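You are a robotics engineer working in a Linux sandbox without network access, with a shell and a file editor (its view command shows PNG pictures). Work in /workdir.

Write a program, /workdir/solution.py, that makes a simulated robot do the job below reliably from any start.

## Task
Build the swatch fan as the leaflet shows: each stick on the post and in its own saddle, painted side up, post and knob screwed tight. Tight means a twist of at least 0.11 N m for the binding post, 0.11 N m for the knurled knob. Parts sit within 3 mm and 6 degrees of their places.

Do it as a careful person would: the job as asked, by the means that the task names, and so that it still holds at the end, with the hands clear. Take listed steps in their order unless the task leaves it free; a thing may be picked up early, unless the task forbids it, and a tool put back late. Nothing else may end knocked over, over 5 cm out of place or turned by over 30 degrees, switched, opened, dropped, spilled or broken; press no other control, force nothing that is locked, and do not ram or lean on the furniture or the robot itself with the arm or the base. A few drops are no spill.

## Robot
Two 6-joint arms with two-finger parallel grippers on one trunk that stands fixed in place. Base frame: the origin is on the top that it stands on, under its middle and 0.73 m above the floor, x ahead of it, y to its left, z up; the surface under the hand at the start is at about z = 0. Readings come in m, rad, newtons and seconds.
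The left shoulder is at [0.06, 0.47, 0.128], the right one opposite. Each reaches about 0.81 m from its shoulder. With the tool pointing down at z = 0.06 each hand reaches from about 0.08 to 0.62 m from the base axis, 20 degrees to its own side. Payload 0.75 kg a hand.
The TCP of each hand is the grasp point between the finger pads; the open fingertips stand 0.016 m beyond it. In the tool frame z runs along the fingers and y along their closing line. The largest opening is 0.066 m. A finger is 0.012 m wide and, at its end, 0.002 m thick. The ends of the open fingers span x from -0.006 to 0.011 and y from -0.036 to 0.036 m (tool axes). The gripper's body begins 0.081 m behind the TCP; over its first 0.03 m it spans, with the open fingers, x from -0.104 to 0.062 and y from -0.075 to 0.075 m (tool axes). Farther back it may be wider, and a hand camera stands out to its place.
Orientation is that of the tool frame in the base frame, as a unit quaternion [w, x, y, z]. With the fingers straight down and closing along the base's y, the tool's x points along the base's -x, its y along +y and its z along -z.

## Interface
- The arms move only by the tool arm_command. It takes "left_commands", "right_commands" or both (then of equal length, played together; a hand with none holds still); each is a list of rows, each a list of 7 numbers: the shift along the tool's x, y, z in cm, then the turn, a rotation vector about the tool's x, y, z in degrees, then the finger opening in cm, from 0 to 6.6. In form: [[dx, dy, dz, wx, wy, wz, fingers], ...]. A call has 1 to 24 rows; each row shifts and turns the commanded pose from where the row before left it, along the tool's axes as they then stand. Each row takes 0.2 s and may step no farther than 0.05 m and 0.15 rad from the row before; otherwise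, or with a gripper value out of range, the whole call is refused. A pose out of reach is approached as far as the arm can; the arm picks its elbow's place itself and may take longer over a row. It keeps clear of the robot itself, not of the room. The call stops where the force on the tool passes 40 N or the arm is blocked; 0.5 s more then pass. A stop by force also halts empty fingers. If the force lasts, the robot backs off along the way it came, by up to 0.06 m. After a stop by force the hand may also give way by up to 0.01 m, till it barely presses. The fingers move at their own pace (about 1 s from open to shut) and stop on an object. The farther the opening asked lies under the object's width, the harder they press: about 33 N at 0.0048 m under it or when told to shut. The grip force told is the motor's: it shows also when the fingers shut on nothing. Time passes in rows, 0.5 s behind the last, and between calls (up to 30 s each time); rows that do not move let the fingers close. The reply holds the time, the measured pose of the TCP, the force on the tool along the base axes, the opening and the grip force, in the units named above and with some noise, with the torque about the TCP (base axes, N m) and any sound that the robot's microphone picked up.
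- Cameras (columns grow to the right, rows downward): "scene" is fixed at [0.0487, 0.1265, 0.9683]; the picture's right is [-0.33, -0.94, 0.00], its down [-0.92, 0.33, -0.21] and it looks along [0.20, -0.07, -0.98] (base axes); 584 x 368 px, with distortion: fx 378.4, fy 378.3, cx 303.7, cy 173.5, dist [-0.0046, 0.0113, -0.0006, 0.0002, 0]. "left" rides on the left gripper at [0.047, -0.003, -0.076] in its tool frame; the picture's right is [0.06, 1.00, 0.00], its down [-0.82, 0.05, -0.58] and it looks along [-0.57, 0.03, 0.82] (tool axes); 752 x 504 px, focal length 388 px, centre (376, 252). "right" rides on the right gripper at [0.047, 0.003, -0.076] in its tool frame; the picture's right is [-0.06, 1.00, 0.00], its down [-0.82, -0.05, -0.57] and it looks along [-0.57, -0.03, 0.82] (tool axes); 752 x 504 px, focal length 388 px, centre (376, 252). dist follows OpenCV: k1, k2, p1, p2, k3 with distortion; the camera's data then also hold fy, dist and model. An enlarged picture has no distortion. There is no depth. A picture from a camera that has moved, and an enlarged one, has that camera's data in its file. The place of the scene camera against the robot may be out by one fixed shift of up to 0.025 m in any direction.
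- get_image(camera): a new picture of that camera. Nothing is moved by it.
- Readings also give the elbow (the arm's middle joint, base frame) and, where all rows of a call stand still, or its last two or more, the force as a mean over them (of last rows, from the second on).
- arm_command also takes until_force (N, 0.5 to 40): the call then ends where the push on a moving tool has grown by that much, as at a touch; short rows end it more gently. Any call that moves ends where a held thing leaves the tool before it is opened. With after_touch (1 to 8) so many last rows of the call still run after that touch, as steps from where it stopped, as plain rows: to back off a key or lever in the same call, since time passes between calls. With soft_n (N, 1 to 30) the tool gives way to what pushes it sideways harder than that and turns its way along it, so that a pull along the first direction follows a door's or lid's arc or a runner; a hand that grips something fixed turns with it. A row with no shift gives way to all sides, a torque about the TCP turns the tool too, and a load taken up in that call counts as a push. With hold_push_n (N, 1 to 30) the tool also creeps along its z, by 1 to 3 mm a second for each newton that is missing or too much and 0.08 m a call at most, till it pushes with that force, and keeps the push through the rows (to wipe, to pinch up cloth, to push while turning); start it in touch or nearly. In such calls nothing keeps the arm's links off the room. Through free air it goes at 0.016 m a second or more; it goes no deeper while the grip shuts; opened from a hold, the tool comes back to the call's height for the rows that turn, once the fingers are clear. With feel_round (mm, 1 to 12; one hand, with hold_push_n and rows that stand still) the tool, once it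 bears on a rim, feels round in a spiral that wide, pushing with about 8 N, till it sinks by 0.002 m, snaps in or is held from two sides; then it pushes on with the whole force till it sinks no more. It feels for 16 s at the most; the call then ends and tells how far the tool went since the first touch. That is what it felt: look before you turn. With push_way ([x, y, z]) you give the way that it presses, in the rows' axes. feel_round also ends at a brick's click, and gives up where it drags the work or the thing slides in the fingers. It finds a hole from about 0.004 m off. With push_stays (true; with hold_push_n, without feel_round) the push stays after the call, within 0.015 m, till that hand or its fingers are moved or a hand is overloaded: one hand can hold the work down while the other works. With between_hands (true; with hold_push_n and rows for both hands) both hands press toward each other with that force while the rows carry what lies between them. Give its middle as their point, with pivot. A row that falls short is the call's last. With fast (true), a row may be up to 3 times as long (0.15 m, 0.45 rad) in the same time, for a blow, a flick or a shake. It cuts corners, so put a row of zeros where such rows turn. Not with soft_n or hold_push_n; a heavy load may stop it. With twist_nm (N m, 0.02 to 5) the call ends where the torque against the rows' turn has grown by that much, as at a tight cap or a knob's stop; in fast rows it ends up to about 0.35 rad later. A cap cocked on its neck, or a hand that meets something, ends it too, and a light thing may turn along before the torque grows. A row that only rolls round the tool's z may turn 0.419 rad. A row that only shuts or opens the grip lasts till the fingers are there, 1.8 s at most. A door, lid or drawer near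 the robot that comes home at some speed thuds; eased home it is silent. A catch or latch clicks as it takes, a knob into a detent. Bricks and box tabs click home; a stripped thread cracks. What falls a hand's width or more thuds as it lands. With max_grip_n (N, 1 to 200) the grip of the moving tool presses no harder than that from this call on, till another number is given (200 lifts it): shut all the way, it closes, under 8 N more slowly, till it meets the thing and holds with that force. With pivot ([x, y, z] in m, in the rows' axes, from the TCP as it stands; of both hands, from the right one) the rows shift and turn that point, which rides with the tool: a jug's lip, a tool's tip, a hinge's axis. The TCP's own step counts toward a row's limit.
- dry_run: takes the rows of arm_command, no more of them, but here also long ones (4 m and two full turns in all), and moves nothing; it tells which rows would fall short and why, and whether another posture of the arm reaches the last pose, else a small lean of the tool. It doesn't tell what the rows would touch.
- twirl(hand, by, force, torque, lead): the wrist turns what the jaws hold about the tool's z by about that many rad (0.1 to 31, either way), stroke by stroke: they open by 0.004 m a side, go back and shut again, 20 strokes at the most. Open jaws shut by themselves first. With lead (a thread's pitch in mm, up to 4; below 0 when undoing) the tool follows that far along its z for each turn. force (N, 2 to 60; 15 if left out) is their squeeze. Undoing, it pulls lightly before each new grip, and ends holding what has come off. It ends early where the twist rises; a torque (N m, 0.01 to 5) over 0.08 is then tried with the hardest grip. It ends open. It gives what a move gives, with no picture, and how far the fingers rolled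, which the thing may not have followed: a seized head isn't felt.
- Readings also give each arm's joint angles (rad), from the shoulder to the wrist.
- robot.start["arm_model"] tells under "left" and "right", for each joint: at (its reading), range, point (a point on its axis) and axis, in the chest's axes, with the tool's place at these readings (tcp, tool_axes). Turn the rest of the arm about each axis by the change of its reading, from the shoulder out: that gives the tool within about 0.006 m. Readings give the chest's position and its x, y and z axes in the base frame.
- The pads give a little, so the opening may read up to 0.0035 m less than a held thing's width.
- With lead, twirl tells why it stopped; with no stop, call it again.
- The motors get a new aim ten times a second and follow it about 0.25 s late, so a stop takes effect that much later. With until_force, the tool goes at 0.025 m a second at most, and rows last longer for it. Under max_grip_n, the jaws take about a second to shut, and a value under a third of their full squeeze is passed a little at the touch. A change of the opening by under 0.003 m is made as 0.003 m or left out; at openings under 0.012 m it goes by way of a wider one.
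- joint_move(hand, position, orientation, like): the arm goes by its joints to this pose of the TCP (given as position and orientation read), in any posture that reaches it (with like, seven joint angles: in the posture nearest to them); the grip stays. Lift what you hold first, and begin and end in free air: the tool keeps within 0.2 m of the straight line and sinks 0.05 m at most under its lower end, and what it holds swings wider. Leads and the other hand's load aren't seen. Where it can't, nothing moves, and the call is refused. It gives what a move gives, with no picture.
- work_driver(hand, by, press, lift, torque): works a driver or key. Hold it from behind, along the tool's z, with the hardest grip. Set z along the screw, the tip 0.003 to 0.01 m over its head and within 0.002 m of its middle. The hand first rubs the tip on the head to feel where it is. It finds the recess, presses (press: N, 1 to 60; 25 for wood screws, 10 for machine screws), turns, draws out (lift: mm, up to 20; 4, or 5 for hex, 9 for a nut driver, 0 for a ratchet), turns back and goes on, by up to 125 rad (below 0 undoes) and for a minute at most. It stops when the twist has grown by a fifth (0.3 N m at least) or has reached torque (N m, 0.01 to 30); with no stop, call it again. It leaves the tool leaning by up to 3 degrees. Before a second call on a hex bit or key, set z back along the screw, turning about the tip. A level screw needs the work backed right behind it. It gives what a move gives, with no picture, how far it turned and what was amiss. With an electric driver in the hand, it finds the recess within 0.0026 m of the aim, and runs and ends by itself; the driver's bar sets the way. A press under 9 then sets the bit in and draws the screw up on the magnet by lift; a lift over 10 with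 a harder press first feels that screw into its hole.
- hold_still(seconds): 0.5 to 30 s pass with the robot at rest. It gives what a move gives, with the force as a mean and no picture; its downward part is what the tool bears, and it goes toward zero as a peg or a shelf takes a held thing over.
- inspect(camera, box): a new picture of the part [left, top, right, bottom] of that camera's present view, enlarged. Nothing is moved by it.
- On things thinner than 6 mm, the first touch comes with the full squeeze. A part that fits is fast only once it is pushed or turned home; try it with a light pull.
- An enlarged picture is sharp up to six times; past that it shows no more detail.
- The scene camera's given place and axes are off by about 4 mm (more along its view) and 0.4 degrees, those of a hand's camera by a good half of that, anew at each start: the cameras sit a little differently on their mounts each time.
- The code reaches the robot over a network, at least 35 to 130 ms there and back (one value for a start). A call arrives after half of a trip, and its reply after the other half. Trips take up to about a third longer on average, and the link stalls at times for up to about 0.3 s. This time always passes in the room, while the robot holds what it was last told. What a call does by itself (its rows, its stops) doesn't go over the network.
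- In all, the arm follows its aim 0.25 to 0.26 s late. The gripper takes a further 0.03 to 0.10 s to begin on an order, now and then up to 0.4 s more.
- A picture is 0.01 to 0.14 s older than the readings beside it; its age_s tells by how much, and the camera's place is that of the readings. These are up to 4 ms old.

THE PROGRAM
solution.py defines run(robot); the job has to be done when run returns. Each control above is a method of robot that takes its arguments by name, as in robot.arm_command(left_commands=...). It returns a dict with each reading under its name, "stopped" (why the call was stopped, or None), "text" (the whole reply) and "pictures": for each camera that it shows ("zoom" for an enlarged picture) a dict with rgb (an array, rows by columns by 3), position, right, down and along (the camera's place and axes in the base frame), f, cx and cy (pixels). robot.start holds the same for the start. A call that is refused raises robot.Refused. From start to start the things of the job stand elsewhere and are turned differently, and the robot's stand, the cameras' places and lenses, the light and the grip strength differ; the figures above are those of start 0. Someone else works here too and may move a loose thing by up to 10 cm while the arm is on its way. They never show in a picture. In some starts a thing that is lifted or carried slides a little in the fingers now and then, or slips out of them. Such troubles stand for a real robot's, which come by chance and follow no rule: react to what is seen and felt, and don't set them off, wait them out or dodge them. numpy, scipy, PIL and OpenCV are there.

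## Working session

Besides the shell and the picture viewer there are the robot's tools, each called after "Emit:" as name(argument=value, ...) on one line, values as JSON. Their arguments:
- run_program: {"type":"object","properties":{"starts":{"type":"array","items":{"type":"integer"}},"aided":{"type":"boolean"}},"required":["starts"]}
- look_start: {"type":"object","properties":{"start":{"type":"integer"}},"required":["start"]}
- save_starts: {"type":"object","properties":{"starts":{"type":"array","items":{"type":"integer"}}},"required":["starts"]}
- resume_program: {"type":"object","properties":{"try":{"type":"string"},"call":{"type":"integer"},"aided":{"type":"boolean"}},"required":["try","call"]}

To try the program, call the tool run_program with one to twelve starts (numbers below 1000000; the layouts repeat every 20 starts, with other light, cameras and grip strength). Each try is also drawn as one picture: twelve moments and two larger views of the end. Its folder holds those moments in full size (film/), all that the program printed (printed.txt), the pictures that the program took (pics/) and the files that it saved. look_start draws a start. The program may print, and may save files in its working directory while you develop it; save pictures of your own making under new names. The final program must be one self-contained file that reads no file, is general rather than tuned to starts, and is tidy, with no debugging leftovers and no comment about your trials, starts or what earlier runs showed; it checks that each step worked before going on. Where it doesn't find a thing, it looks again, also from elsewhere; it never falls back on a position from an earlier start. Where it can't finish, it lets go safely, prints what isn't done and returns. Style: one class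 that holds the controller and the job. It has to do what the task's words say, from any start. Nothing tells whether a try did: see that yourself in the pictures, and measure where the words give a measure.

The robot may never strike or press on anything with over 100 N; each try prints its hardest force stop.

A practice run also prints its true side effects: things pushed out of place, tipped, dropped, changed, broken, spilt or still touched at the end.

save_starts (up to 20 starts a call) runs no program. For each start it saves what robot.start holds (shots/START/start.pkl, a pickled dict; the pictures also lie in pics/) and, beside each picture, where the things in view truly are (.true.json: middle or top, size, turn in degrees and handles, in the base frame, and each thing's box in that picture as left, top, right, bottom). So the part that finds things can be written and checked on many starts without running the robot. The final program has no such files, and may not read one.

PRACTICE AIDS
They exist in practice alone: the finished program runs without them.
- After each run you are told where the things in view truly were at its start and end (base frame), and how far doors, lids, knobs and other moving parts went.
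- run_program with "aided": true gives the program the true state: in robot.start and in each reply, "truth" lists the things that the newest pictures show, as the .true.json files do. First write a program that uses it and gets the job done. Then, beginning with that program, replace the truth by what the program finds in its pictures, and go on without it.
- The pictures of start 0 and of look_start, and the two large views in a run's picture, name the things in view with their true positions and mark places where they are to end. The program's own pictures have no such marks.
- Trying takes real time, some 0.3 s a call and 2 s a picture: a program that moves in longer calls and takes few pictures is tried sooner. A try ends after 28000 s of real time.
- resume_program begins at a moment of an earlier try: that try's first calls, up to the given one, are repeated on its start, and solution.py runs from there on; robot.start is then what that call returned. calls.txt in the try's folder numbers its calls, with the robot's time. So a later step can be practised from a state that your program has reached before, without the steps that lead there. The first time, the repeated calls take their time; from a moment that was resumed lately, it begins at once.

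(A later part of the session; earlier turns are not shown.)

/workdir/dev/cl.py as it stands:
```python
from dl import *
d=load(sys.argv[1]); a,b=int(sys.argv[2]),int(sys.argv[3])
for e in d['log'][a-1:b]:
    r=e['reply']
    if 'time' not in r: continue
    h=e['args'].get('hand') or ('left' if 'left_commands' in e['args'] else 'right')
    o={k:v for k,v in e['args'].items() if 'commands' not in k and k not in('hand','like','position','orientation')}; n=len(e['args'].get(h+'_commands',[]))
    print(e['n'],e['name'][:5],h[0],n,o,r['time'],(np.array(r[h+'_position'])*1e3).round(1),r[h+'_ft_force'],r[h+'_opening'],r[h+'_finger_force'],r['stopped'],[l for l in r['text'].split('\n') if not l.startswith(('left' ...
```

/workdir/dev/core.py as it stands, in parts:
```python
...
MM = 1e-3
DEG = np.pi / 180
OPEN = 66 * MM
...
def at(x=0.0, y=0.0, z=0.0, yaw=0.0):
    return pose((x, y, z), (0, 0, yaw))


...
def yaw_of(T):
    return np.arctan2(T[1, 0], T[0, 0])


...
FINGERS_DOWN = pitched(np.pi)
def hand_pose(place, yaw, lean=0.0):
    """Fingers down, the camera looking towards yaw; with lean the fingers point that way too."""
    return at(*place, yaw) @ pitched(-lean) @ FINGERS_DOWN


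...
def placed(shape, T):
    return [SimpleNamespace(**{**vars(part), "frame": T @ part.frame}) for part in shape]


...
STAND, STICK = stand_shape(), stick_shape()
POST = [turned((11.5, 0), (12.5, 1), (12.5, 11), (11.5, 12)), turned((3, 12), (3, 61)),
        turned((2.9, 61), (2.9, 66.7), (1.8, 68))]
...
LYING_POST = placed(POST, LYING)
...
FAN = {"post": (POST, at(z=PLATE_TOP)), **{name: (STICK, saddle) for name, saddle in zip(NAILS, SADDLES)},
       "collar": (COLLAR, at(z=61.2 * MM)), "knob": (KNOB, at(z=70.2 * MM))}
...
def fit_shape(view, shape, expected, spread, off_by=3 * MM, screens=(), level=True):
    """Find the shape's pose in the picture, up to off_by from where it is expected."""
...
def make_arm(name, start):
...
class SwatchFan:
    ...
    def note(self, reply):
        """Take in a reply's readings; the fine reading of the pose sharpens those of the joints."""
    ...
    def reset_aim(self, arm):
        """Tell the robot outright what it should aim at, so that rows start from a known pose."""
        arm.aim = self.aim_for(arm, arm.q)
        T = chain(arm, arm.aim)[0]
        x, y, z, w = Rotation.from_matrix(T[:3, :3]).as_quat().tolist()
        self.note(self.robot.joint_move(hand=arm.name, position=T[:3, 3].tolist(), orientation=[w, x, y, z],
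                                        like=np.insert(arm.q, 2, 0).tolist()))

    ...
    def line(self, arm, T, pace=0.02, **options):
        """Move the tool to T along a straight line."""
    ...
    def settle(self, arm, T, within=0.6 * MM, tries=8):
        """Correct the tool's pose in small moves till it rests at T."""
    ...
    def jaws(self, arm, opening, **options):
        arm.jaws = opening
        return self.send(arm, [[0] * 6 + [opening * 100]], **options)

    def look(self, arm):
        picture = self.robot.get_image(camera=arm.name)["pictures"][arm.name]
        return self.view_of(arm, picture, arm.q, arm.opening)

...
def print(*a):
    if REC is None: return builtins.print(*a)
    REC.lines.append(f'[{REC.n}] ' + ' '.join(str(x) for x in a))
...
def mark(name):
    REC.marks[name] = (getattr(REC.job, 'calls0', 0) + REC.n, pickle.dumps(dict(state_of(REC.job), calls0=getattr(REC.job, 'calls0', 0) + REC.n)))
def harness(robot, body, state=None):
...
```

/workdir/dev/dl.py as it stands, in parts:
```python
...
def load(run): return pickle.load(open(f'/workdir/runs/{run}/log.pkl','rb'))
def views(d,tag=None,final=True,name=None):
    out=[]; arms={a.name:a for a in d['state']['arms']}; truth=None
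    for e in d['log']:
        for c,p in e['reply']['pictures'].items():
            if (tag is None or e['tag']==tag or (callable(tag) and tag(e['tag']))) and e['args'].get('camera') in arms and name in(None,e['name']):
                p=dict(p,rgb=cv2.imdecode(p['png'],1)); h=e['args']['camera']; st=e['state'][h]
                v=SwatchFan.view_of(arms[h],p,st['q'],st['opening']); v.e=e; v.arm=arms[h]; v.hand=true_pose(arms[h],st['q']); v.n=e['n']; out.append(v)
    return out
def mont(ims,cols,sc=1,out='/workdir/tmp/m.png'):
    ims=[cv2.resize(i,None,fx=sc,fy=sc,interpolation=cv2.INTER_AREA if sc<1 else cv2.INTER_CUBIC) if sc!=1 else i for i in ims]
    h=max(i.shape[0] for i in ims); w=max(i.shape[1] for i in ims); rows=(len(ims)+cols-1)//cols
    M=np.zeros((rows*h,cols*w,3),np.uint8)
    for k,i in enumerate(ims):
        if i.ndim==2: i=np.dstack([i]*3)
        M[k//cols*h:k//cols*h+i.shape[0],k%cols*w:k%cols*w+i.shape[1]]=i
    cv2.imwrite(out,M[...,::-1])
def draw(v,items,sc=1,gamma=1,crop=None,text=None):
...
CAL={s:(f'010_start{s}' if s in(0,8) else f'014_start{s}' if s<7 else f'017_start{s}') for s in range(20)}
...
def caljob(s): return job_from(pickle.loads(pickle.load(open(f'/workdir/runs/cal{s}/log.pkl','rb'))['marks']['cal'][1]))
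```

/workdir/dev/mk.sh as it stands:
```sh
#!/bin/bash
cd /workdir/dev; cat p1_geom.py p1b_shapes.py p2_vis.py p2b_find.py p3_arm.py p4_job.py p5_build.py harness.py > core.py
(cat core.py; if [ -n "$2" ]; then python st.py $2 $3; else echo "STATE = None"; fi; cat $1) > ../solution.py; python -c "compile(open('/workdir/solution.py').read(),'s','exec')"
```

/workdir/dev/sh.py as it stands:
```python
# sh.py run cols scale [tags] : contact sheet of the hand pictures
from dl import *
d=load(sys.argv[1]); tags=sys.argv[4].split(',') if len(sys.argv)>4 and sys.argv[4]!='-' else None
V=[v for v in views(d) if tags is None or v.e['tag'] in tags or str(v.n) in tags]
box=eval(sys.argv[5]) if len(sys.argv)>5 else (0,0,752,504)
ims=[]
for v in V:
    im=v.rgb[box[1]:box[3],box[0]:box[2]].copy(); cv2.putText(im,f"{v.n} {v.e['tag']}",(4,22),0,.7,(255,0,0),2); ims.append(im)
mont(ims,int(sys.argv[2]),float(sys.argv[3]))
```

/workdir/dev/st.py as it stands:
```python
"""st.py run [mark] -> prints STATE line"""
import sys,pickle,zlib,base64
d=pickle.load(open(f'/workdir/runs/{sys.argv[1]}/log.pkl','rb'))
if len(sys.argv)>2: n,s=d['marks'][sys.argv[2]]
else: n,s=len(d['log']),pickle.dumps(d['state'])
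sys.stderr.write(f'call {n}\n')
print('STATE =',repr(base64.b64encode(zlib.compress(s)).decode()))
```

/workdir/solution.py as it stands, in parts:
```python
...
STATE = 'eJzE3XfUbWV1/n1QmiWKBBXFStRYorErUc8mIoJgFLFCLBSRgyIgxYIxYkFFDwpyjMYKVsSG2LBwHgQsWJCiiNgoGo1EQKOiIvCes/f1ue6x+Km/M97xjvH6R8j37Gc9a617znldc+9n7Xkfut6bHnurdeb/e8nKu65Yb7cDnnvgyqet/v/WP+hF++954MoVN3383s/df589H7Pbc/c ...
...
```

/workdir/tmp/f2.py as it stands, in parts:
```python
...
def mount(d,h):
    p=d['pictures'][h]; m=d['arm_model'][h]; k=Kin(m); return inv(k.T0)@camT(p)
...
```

```bash
cd /workdir/dev && cat > sf.py <<'E'
# sf.py run cols scale ns|- [box]: pictures with their fits drawn
from dl import *
d=load(sys.argv[1]); ns=sys.argv[4].split(',') if len(sys.argv)>4 and sys.argv[4]!='-' else None
box=eval(sys.argv[5]) if len(sys.argv)>5 else (0,0,752,504); ims=[]
for v in views(d):
    if ns is None or str(v.n) in ns or v.e['tag'] in ns:
        items=[((STAND+[s for n in k for s in placed(*FAN[n])]) if isinstance(k,list) else LYING_POST if k=='lying' else FAN[k][0],T) for k,T in v.e.get('fits',[])]
        sc=max(1,int(float(sys.argv[3]))); im=draw(v,items,sc,0.8)[box[1]*sc:box[3]*sc,box[0]*sc:box[2]*sc].copy(); cv2.putText(im,f"{v.n} {v.e['tag']}",(4,22),0,.7,(255,0,0),2); ims.append(im)
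mont(ims,int(sys.argv[2]),min(1,float(sys.argv[3])))
E
cat ../runs/019_start0/out.txt; echo; python cl.py 019_start0 18 60 | cut -c1-130; python sf.py 019_start0 3 0.7
```

```text
[0] plan post ('left', np.float64(38.4), 'lean', 0, 'place', array([248.,  68.,  20.]), -74, 'from', -120)
[3]  locate post 0.52 226 [ 0.41  0.75  2.02 -0.01  0.   -0.23] [0.5  0.15 1.13 0.1  0.1  3.75]
[5]  locate post 0.45 276 [ 0.15  0.26 -0.03 -0.01 -0.   -0.24] [0.49 0.15 0.76 0.1  0.1  3.8 ]
[11]  table at 2.8 seen 2.0
[13]  gripped post 0.0243 18.2 [ 0.44 -0.69  0.78 -0.13 -0.06  0.42]
[18]  sight post part 0.55 264 [ 0.09 -0.07 -0.24 -0.02 -0.27 -0.05] fan 0.62 791 [0.92 0.8  1.8  0.12 0.1  0.16]
[28]  sight post part 0.54 261 [ 0.05  0.   -0.08  0.05  0.02 -0.04] fan 0.62 812 [ 0.05 -0.13 -0.53  0.08  0.07  0.05]
[28] miss [ 0.74  0.43  3.53  0.13 -0.36  0.03]
[31]  sight post part 0.55 260 [ 0.18  0.04 -0.11  0.09 -0.54 -0.04] fan 0.61 798 [-0.2   0.05  0.11  0.03  0.05  0.03]
[31] miss [ 0.29  0.59  2.48  0.24 -0.71 -0.07]
[36]  sight post part 0.58 263 [-0.49 -0.03  0.06 -0.26  0.43 -0.03] fan 0.56 640 [ 0.25 -0.42  0.01  0.04  0.02 -0.05]
[36] miss [-0.85 -0.05 -3.64 -0.18  0.26 -0.14]
[37] time: 275.1
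left_position: [0.2423, 0.0579, 0.039]
left_orientation: [0.013, 0.959, -0.283, 0.022]
left_ft_force: [-0.4, -0.2, 3.0]
left_mean force: [0.0, -0.7, 2.41]
left_ft_torque: [0.02, -0.01, 0.07]
left_opening: 0.0661
left_finger_force: 0.0
left_joint angles: [1.162, 0.415, 0.0, 1.641, -0.021, 1.037, -2.545]
left_elbow: [0.13, 0.3091, 0.378]
right_position: [0.2464, -0.4297, 0.301]
right_orientation: [-0.008, 0.022, 0.999, -0.043]
right_ft_force: [-0.5, -0.4, 0.5]
right_mean force: [-0.09, -0.06, 0.09]
right_ft_torque: [-0.01, -0.03, 0.01]
right_opening: 0.0661
right_finger_force: 0.1
right_joint angles: [0.293, -0.497, 0.0, 1.799, -0.082, 1.881, 0.312]
right_elbow: [-0.0269, -0.496, 0.42]
chest position: [-0.0001, 0.0002, 0.128]
chest axes: [[1.0, 0.0, 0.0], [0.0, 1.0, 0.0], [0.0, 0.0, 1.0]]
fingers rolled: 3.019
strokes: 4
19 arm_c l 1 {} 185.0 [242.8  59.2  42.2] [1.3, -0.5, 2.0] 0.0243 18.7 None []
20 arm_c l 1 {} 185.8 [242.1  59.8  41.3] [-3.4, 8.9, 0.0] 0.0243 18.8 None []
21 arm_c l 1 {} 186.6 [242.5  59.3  41.6] [0.5, 0.2, -1.7] 0.0243 19.3 None []
22 arm_c l 1 {} 187.4 [242.4  59.2  41.6] [0.2, -0.4, -2.4] 0.0243 19.4 None []
23 arm_c l 1 {} 188.2 [242.4  59.1  41.8] [0.1, 0.8, -2.6] 0.0243 18.8 None []
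24 arm_c l 1 {} 189.0 [242.4  59.   41.9] [0.8, 0.7, -2.3] 0.0243 19.1 None []
25 arm_c l 1 {} 189.8 [242.1  59.2  42.8] [-1.7, 6.8, -2.0] 0.0243 19.0 None []
26 arm_c l 1 {} 190.6 [242.8  57.8  42.7] [2.5, -3.7, 0.6] 0.0243 18.9 None []
27 arm_c l 1 {} 191.4 [242.6  58.   42.5] [1.6, -2.8, -0.8] 0.0243 18.8 None []
29 arm_c l 1 {} 192.4 [241.9  57.9  42.3] [-3.0, 6.4, 1.0] 0.0243 18.6 None []
30 arm_c l 1 {} 193.2 [242.4  58.7  41.7] [-4.6, 9.6, 0.4] 0.0243 19.6 None []
32 arm_c l 9 {'until_force': 9} 196.0 [242.3  58.6  34.7] [1.0, -1.9, -0.7] 0.0243 18.5 stopped in row 9 (left hand): the force on
33 joint l 0 {} 196.8 [242.4  58.6  34.7] [-2.3, 5.2, -3.3] 0.0243 19.1 None []
34 arm_c l 7 {'until_force': 9} 198.4 [241.9  58.7  35.4] [-2.1, 5.7, 0.5] 0.0243 18.7 stopped in row 5 (left hand): the force on 
35 joint l 0 {} 199.2 [241.9  58.7  35.4] [-1.2, 3.7, -2.2] 0.0243 18.6 None []
37 twirl l 0 {'by': 6.3, 'lead': 1.0, 'force': 15, 'torque': 0.16} 275.1 [242.3  57.9  39. ] [-0.4, -0.2, 3.0] 0.0661 0.0 None ['f
```

View /workdir/tmp/m.png

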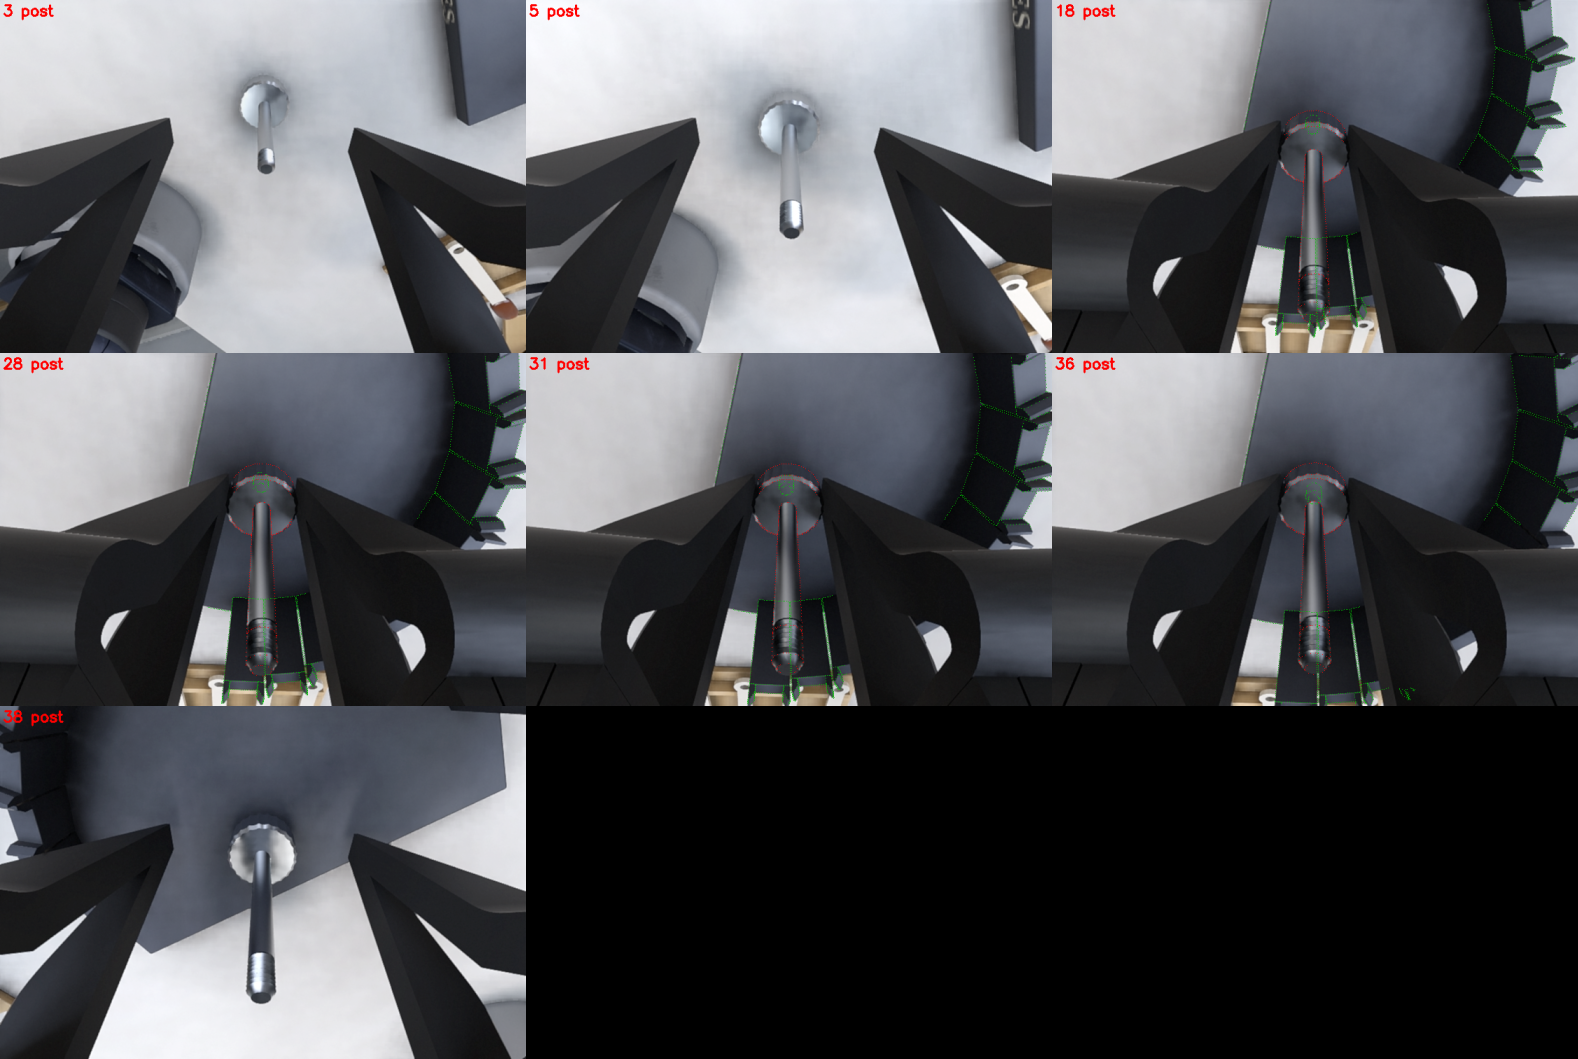

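```bash
cd /workdir/dev && cat > tx.py <<'E'
from dl import *
d=load(sys.argv[1])
for e in d['log']:
    if e['name'] in sys.argv[2].split(',') or str(e['n']) in sys.argv[2].split(','):
        r=e['reply']; print(e['n'],{k:v for k,v in e['args'].items() if 'commands' not in k},{k:v for k,v in r.items() if not k.startswith(('left','right','chest','truth','pictures','text'))},[l for l in r['text'].split('\n') if not l.startswith(('left','right','time','chest','truth','fingers','strokes'))])
        if len(sys.argv)>3: print([t for t in r.get('truth',[]) if sys.argv[3] in t['name']])
E
python tx.py 019_start0 twirl,36,38 post; ls ../runs/019_start0; tail -5 ../runs/019_start0/calls.txt | cut -c1-300
```

```text
36 {'camera': 'left'} {'stopped': None, 'taken': ''} ['taken']
[{'name': 'binding post', 'centre': [0.245, 0.065, 0.05], 'size': [0.025, 0.025, 0.068], 'yaw': 103.0, 'tilt': 0, 'foot_top_z': [0.016, 0.084]}]
37 {'hand': 'left', 'by': 6.3, 'lead': 1.0, 'force': 15, 'torque': 0.16} {'stopped': None, 'time': 275.1, 'fingers rolled': 3.019, 'strokes': 4} []
[{'name': 'binding post', 'centre': [0.245, 0.064, 0.049], 'size': [0.025, 0.025, 0.068], 'yaw': -100.0, 'tilt': 0, 'foot_top_z': [0.015, 0.083]}]
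38 {'camera': 'left'} {'stopped': None, 'taken': ''} ['taken']
[{'name': 'binding post', 'centre': [0.245, 0.064, 0.049], 'size': [0.025, 0.025, 0.068], 'yaw': -100.0, 'tilt': 0, 'foot_top_z': [0.015, 0.083]}]
calls.txt
film
film.png
log.pkl
out.txt
pics
printed.txt
solution.py
132 198.4 s arm_command
133 199.2 s joint_move
134 199.3 s get_image
135 275.1 s twirl
136 275.1 s get_image
```

```bash
cd /workdir/dev && cat > e8.py <<'E'
def tr(rec,name):
    return [(t['centre'],t['yaw'],t['tilt'],t['foot_top_z']) for t in rec.log[-1]['reply'].get('truth',[]) if name in t['name']]
def body(job, rec):
    rec.tag='post'; arm=job.arms[0]; stand=job.tmp['stand']; z0=arm.hand[2,3]
    for k in range(6):
        t=time.time(); r=job.note(rec.twirl(hand=arm.name,by=31,lead=1.0,force=15,torque=0.16))
        print({k:v for k,v in r.items() if not k.startswith(('left','right','chest','truth','pictures','text'))},r['left_joint angles'][-1],(arm.hand[:3,3]-stand[:3,3])*1e3,round(time.time()-t))
        job.look(arm); print(tr(rec,'post'),tr(rec,'stand'))
        if r['stopped'] or len(r)>len(rec.start)+6: pass
        arm.jaws=OPEN; job.reset_aim(arm)
        T=arm.hand.copy(); T[:3,3]=stand[:3,3]+(0,0,0.034-k*0.0005); job.line(arm,T); job.settle(arm,T,1*MM)
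def run(robot): harness(robot, body, STATE)
E
./mk.sh e8.py 019_start0 on
```

```text
call 134
```

Emit:
resume_program(try="019_start0", call=134, aided=true)

```text
start 0: the program ran to its end; ended at 262 s after 3 calls; force stops 0; side effects: none; picture: runs/020_start0/film.png
truly, at the start (base frame, m): swatch stick middle [0.25, -0.166, 0.018], turned -74.0 degrees; swatch stick middle [0.35, 0.322, 0.018], turned 83.0 degrees; swatch stick middle [0.352, -0.139, 0.018], turned -74.0 degrees; swatch stick middle [0.245, 0.333, 0.018], turned 83.0 degrees; swatch stick middle [0.181, -0.184, 0.018], turned -76.0 degrees; swatch stick middle [0.384, 0.319, 0.018], turned 84.0 degrees; swatch stick middle [0.282, -0.157, 0.018], turned -76.0 degrees; swatch stick middle [0.279, 0.329, 0.018], turned 84.0 degrees; swatch stick middle [0.216, -0.175, 0.018], turned -75.0 degrees; swatch stick middle [0.417, 0.316, 0.018], turned 85.0 degrees; swatch stick middle [0.313, 0.326, 0.018], turned 85.0 degrees; swatch stick middle [0.317, -0.148, 0.018], turned -75.0 degrees; spacer collar middle [0.435, 0.037, 0.005], turned -106.0 degrees; binding post middle [0.14, 0.286, 0.009], turned 63.0 degrees; knurled knob middle [0.415, 0.192, 0.007], turned 21.0 degrees; fan stand middle [0.275, 0.065, 0.032], turned -90.0 degrees
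truly, at the end (base frame, m): swatch stick middle [0.25, -0.166, 0.018], turned -74.0 degrees; swatch stick middle [0.35, 0.322, 0.018], turned 83.0 degrees; swatch stick middle [0.352, -0.139, 0.018], turned -74.0 degrees; swatch stick middle [0.181, -0.184, 0.018], turned -76.0 degrees; swatch stick middle [0.384, 0.319, 0.018], turned 84.0 degrees; swatch stick middle [0.282, -0.157, 0.018], turned -76.0 degrees; swatch stick middle [0.279, 0.329, 0.018], turned 84.0 degrees; swatch stick middle [0.216, -0.175, 0.018], turned -75.0 degrees; swatch stick middle [0.417, 0.316, 0.018], turned 85.0 degrees; swatch stick middle [0.313, 0.326, 0.018], turned 85.0 degrees; swatch stick middle [0.317, -0.148, 0.018], turned -75.0 degrees; spacer collar middle [0.435, 0.037, 0.005], turned -106.0 degrees; binding post middle [0.245, 0.065, 0.049], turned -37.0 degrees; knurled knob middle [0.415, 0.192, 0.007], turned 21.0 degrees; fan stand middle [0.275, 0.065, 0.032], turned -90.0 degrees; stick rest middle [0.266, -0.159, 0.008], turned -75.0 degrees
Traceback (most recent call last):
  File "solution.py", line 1142, in harness
    try: body(job, rec)
         ~~~~^^^^^^^^^^
  File "solution.py", line 1167, in body
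    T=arm.hand.copy(); T[:3,3]=stand[:3,3]+(0,0,0.034-k*0.0005); job.line(arm,T); job.settle(arm,T,1*MM)
                                                                 ~~~~~~~~^^^^^^^
  File "solution.py", line 715, in line
    raise Setback(f"the {arm.name} arm cannot reach along a line")
<run_path>.Setback: the left arm cannot reach along a line

calls 3 cpu 0
```

```bash
cd /workdir/dev && cat ../runs/020_start0/out.txt
```

```text
[1] {'stopped': None, 'time': 260.6, 'fingers rolled': 2.478, 'strokes': 4} -3.061 [ 7.77 -5.18 29.54] 41
[2] [([0.245, 0.065, 0.049], -37.0, 0, [0.015, 0.083])] [([0.275, 0.065, 0.032], -90.0, 0, [0.0, 0.064])]
[3] Traceback (most recent call last):
  File "solution.py", line 1142, in harness
    try: body(job, rec)
         ~~~~^^^^^^^^^^
  File "solution.py", line 1167, in body
    T=arm.hand.copy(); T[:3,3]=stand[:3,3]+(0,0,0.034-k*0.0005); job.line(arm,T); job.settle(arm,T,1*MM)
                                                                 ~~~~~~~~^^^^^^^
  File "solution.py", line 715, in line
    raise Setback(f"the {arm.name} arm cannot reach along a line")
<run_path>.Setback: the left arm cannot reach along a line
```

```bash
cd /workdir/dev && cat > e8.py <<'E'
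def tr(rec,name):
    return [(t['centre'],t['yaw'],t['tilt'],t['foot_top_z']) for t in rec.log[-1]['reply'].get('truth',[]) if name in t['name']]
def roll(job,arm,to,step=0.3,**o):
    n=int(abs(arm.aim[5]-to)/step)+1; d=(arm.aim[5]-to)/n; arm.aim=np.r_[arm.aim[:5],to]
    r=job.note(job.robot.arm_command(**{arm.name+'_commands':[[0,0,0,0,0,float(d/DEG),arm.jaws*100]]*n},**o))
    print('  roll',round(arm.q[5],3),r['stopped'],r['left_ft_torque'],r['left_ft_force'],arm.opening,[l for l in r['text'].split('\n') if not l.startswith(('left','right','time','chest','truth'))])
    if r['stopped']: job.reset_aim(arm)
def body(job, rec):
    rec.tag='post'; arm=job.arms[0]; stand=job.tmp['stand']; z0=arm.hand[2,3]; print(arm.q,(arm.hand[:3,3]-stand[:3,3])*1e3)
    for k in range(8):
        roll(job,arm,-2.6,twist_nm=0.15); print('   at',(arm.hand[:3,3]-stand[:3,3])*1e3)
        job.look(arm); print(tr(rec,'post'),tr(rec,'stand'))
        job.jaws(arm,0.036); roll(job,arm,2.6,0.41)
        v=job.look(arm); f=fit_shape(v,POST,at(*stand[:2,3],stand[2,3]+0.014,yaw_of(arm.hand)),[3*MM,3*MM,3*MM,1*DEG,1*DEG,.1*DEG],4*MM)
        print('   post',round(f.score,2),(f.T[:3,3]-stand[:3,3])*1e3,tr(rec,'post'))
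        T=hand_pose(f.T[:3,3]+(0,0,0.019),yaw_of(arm.hand@FINGERS_DOWN)); job.settle(arm,T,1*MM); job.jaws(arm,0,max_grip_n=15); mark(f's{k}')
def run(robot): harness(robot, body, STATE)
E
./mk.sh e8.py 019_start0 on
```

```text
call 134
```

Emit:
resume_program(try="019_start0", call=134, aided=true)

```text
start 0: the program ran to its end; ended at 317 s after 78 calls; force stops 0; side effects: fan post is still touched; picture: runs/021_start0/film.png
truly, at the start (base frame, m): swatch stick middle [0.25, -0.166, 0.018], turned -74.0 degrees; swatch stick middle [0.35, 0.322, 0.018], turned 83.0 degrees; swatch stick middle [0.352, -0.139, 0.018], turned -74.0 degrees; swatch stick middle [0.245, 0.333, 0.018], turned 83.0 degrees; swatch stick middle [0.181, -0.184, 0.018], turned -76.0 degrees; swatch stick middle [0.384, 0.319, 0.018], turned 84.0 degrees; swatch stick middle [0.282, -0.157, 0.018], turned -76.0 degrees; swatch stick middle [0.279, 0.329, 0.018], turned 84.0 degrees; swatch stick middle [0.216, -0.175, 0.018], turned -75.0 degrees; swatch stick middle [0.417, 0.316, 0.018], turned 85.0 degrees; swatch stick middle [0.313, 0.326, 0.018], turned 85.0 degrees; swatch stick middle [0.317, -0.148, 0.018], turned -75.0 degrees; spacer collar middle [0.435, 0.037, 0.005], turned -106.0 degrees; binding post middle [0.14, 0.286, 0.009], turned 63.0 degrees; knurled knob middle [0.415, 0.192, 0.007], turned 21.0 degrees; fan stand middle [0.275, 0.065, 0.032], turned -90.0 degrees
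truly, at the end (base frame, m): swatch stick middle [0.25, -0.166, 0.018], turned -74.0 degrees; swatch stick middle [0.35, 0.322, 0.018], turned 83.0 degrees; swatch stick middle [0.352, -0.139, 0.018], turned -74.0 degrees; swatch stick middle [0.181, -0.184, 0.018], turned -76.0 degrees; swatch stick middle [0.384, 0.319, 0.018], turned 84.0 degrees; swatch stick middle [0.282, -0.157, 0.018], turned -76.0 degrees; swatch stick middle [0.279, 0.329, 0.018], turned 84.0 degrees; swatch stick middle [0.216, -0.175, 0.018], turned -75.0 degrees; swatch stick middle [0.417, 0.316, 0.018], turned 85.0 degrees; swatch stick middle [0.313, 0.326, 0.018], turned 85.0 degrees; swatch stick middle [0.317, -0.148, 0.018], turned -75.0 degrees; spacer collar middle [0.435, 0.037, 0.005], turned -106.0 degrees; binding post middle [0.242, 0.058, 0.047], turned -79.0 degrees; knurled knob middle [0.415, 0.192, 0.007], turned 21.0 degrees; fan stand middle [0.272, 0.061, 0.032], turned -86.0 degrees; stick rest middle [0.266, -0.159, 0.008], turned -75.0 degrees
calls 78 cpu 1
```

```bash
cd /workdir/dev && cut -c1-330 ../runs/021_start0/out.txt
```

```text
[0] [ 1.16  0.43  1.62 -0.01  1.06 -0.12] [ 0.14 -0.05 35.05]
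[1]   roll -2.587 None [-0.24, 0.02, 0.15] [-1.2, 3.2, -4.1] 0.0243 []
[1]    at [ 0.39 -2.82 34.15]
[2] [([0.245, 0.065, 0.049], -39.0, 0, [0.015, 0.083])] [([0.275, 0.065, 0.032], -90.0, 0, [0.0, 0.064])]
[4]   roll 2.589 None [0.1, 0.07, -0.06] [2.4, -2.9, -0.9] 0.0365 []
[5]    post 0.53 [-0.78 -2.13 13.75] [([0.245, 0.065, 0.049], -39.0, 0, [0.015, 0.083])]
[10]   roll -2.586 None [0.17, 0.08, 0.15] [-1.2, 2.8, 3.7] 0.0243 []
[10]    at [ 1.25 -3.23 32.82]
[11] [([0.245, 0.065, 0.048], 25.0, 0, [0.014, 0.082])] [([0.275, 0.065, 0.032], -90.0, 0, [0.0, 0.064])]
[13]   roll 2.588 None [-0.08, -0.07, -0.15] [0.7, -0.1, 0.7] 0.0365 []
[14]    post 0.58 [-0.69 -2.89 14.53] [([0.245, 0.065, 0.048], 25.0, 0, [0.014, 0.082])]
[17]   roll -2.581 None [-0.14, -0.1, 0.1] [0.3, 0.0, -1.6] 0.0243 []
[17]    at [ 0.7  -2.79 32.86]
[18] [([0.244, 0.066, 0.047], 90.0, 0, [0.013, 0.081])] [([0.274, 0.065, 0.032], -90.0, 0, [0.0, 0.064])]
[20]   roll 2.595 None [-0.13, 0.01, -0.03] [0.1, 2.7, -3.9] 0.0365 []
[21]    post 0.58 [-1.59 -2.34 13.69] [([0.244, 0.066, 0.047], 90.0, 0, [0.013, 0.081])]
[25]   roll -2.588 None [-0.05, -0.13, 0.08] [-1.4, 2.5, 0.5] 0.0243 []
[25]    at [-0.14 -2.36 32.38]
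[26] [([0.244, 0.066, 0.046], 153.0, 0, [0.013, 0.08])] [([0.274, 0.065, 0.032], -91.0, 0, [0.0, 0.064])]
[28]   roll 2.597 None [0.06, 0.09, -0.04] [0.1, -0.2, -2.3] 0.0353 []
[29]    post 0.58 [-2.02 -2.43 13.02] [([0.244, 0.066, 0.046], 153.0, 0, [0.013, 0.08])]
[33]   roll -2.573 None [0.03, -0.01, 0.18] [-2.7, 2.1, 0.0] 0.0247 []
[33]    at [ 0.36 -2.92 32.3 ]
[34] [([0.244, 0.065, 0.046], 42.0, 0, [0.012, 0.08])] [([0.274, 0.065, 0.032], -90.0, 0, [0.0, 0.064])]
[36]   roll 2.606 None [-0.1, 0.02, -0.02] [0.2, 1.6, -0.7] 0.0353 []
[37]    post 0.57 [-2.28 -2.82 12.57] [([0.244, 0.065, 0.046], 42.0, 0, [0.012, 0.08])]
[41]   roll 0.688 stopped in row 7 (left hand): the held thing left the tool; the commanded pose is now the measured one [-0.07, 0.05, 0.01] [1.3, -1.4, 2.4] 0.0 ['stopped in row 7 (left hand): the held thing left the tool; the commanded pose is now the measured one']
[42]    at [-10.47  -0.9   32.91]
[43] [([0.25, 0.056, 0.046], 45.0, 0, [0.012, 0.08])] [([0.28, 0.057, 0.032], -87.0, 0, [0.0, 0.064])]
[45]   roll 2.586 None [-0.13, 0.21, -0.25] [0.9, -9.7, -0.9] 0.0361 []
[46]    post 0.6 [ 3.8  -1.18 12.8 ] [([0.25, 0.067, 0.046], 45.0, 0, [0.012, 0.08])]
[52]   roll 1.033 stopped in row 6 (left hand): the held thing left the tool; the commanded pose is now the measured one [0.11, 0.03, -0.09] [0.7, -2.3, 1.4] 0.0 ['stopped in row 6 (left hand): the held thing left the tool; the commanded pose is now the measured one']
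[53]    at [-7.23 -1.1  33.04]
[54] [([0.255, 0.062, 0.046], 46.0, 0, [0.012, 0.08])] [([0.285, 0.062, 0.032], -88.0, 0, [0.0, 0.064])]
[56]   roll 2.58 None [0.11, 0.19, -0.31] [1.8, -8.1, -1.4] 0.0365 []
[57]    post 0.17 [ 2.39 -0.32 14.66] [([0.255, 0.069, 0.046], 44.0, 0, [0.012, 0.08])]
[67]   roll -2.587 None [-0.04, -0.04, 0.16] [-0.7, -1.4, 0.8] 0.0 []
[67]    at [ 6.69 -3.05 34.49]
[68] [([0.238, 0.074, 0.046], 45.0, 0, [0.012, 0.08])] [([0.268, 0.074, 0.032], -90.0, 0, [0.0, 0.064])]
[70]   roll 2.588 None [0.07, 0.1, -0.02] [-2.5, 2.9, 0.5] 0.0361 []
[71]    post 0.25 [-3.1  -4.98 14.68] [([0.242, 0.058, 0.047], -80.0, 0, [0.013, 0.081])]
```

```bash
cd /workdir/dev && python - <<'E'
from dl import *
W=np.array([[a.faults[18:24]/U for a in caljob(s).arms] for s in range(20)])
print(W.mean(0),W.std(0),W[0],sep='\n')
M=[]
for s in range(20):
    d=load(CAL[s]); j=caljob(s); M.append([ (a.mount[:3,3]-make_arm(a.name,d['start']).mount[:3,3])/MM for a in j.arms])
M=np.array(M); print(M.mean(0),M.std(0)); print([np.corrcoef(W[:,:,k].ravel(),M[:,:,k].ravel())[0,1].round(2) for k in range(3)])
E
python sh.py 021_start0 4 0.8 2,5,11,14,34,37,43,46 "(150,60,600,400)"
```

```text
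Traceback (most recent call last):
  File "<stdin>", line 3, in <module>
TypeError: print() got an unexpected keyword argument 'sep'
```

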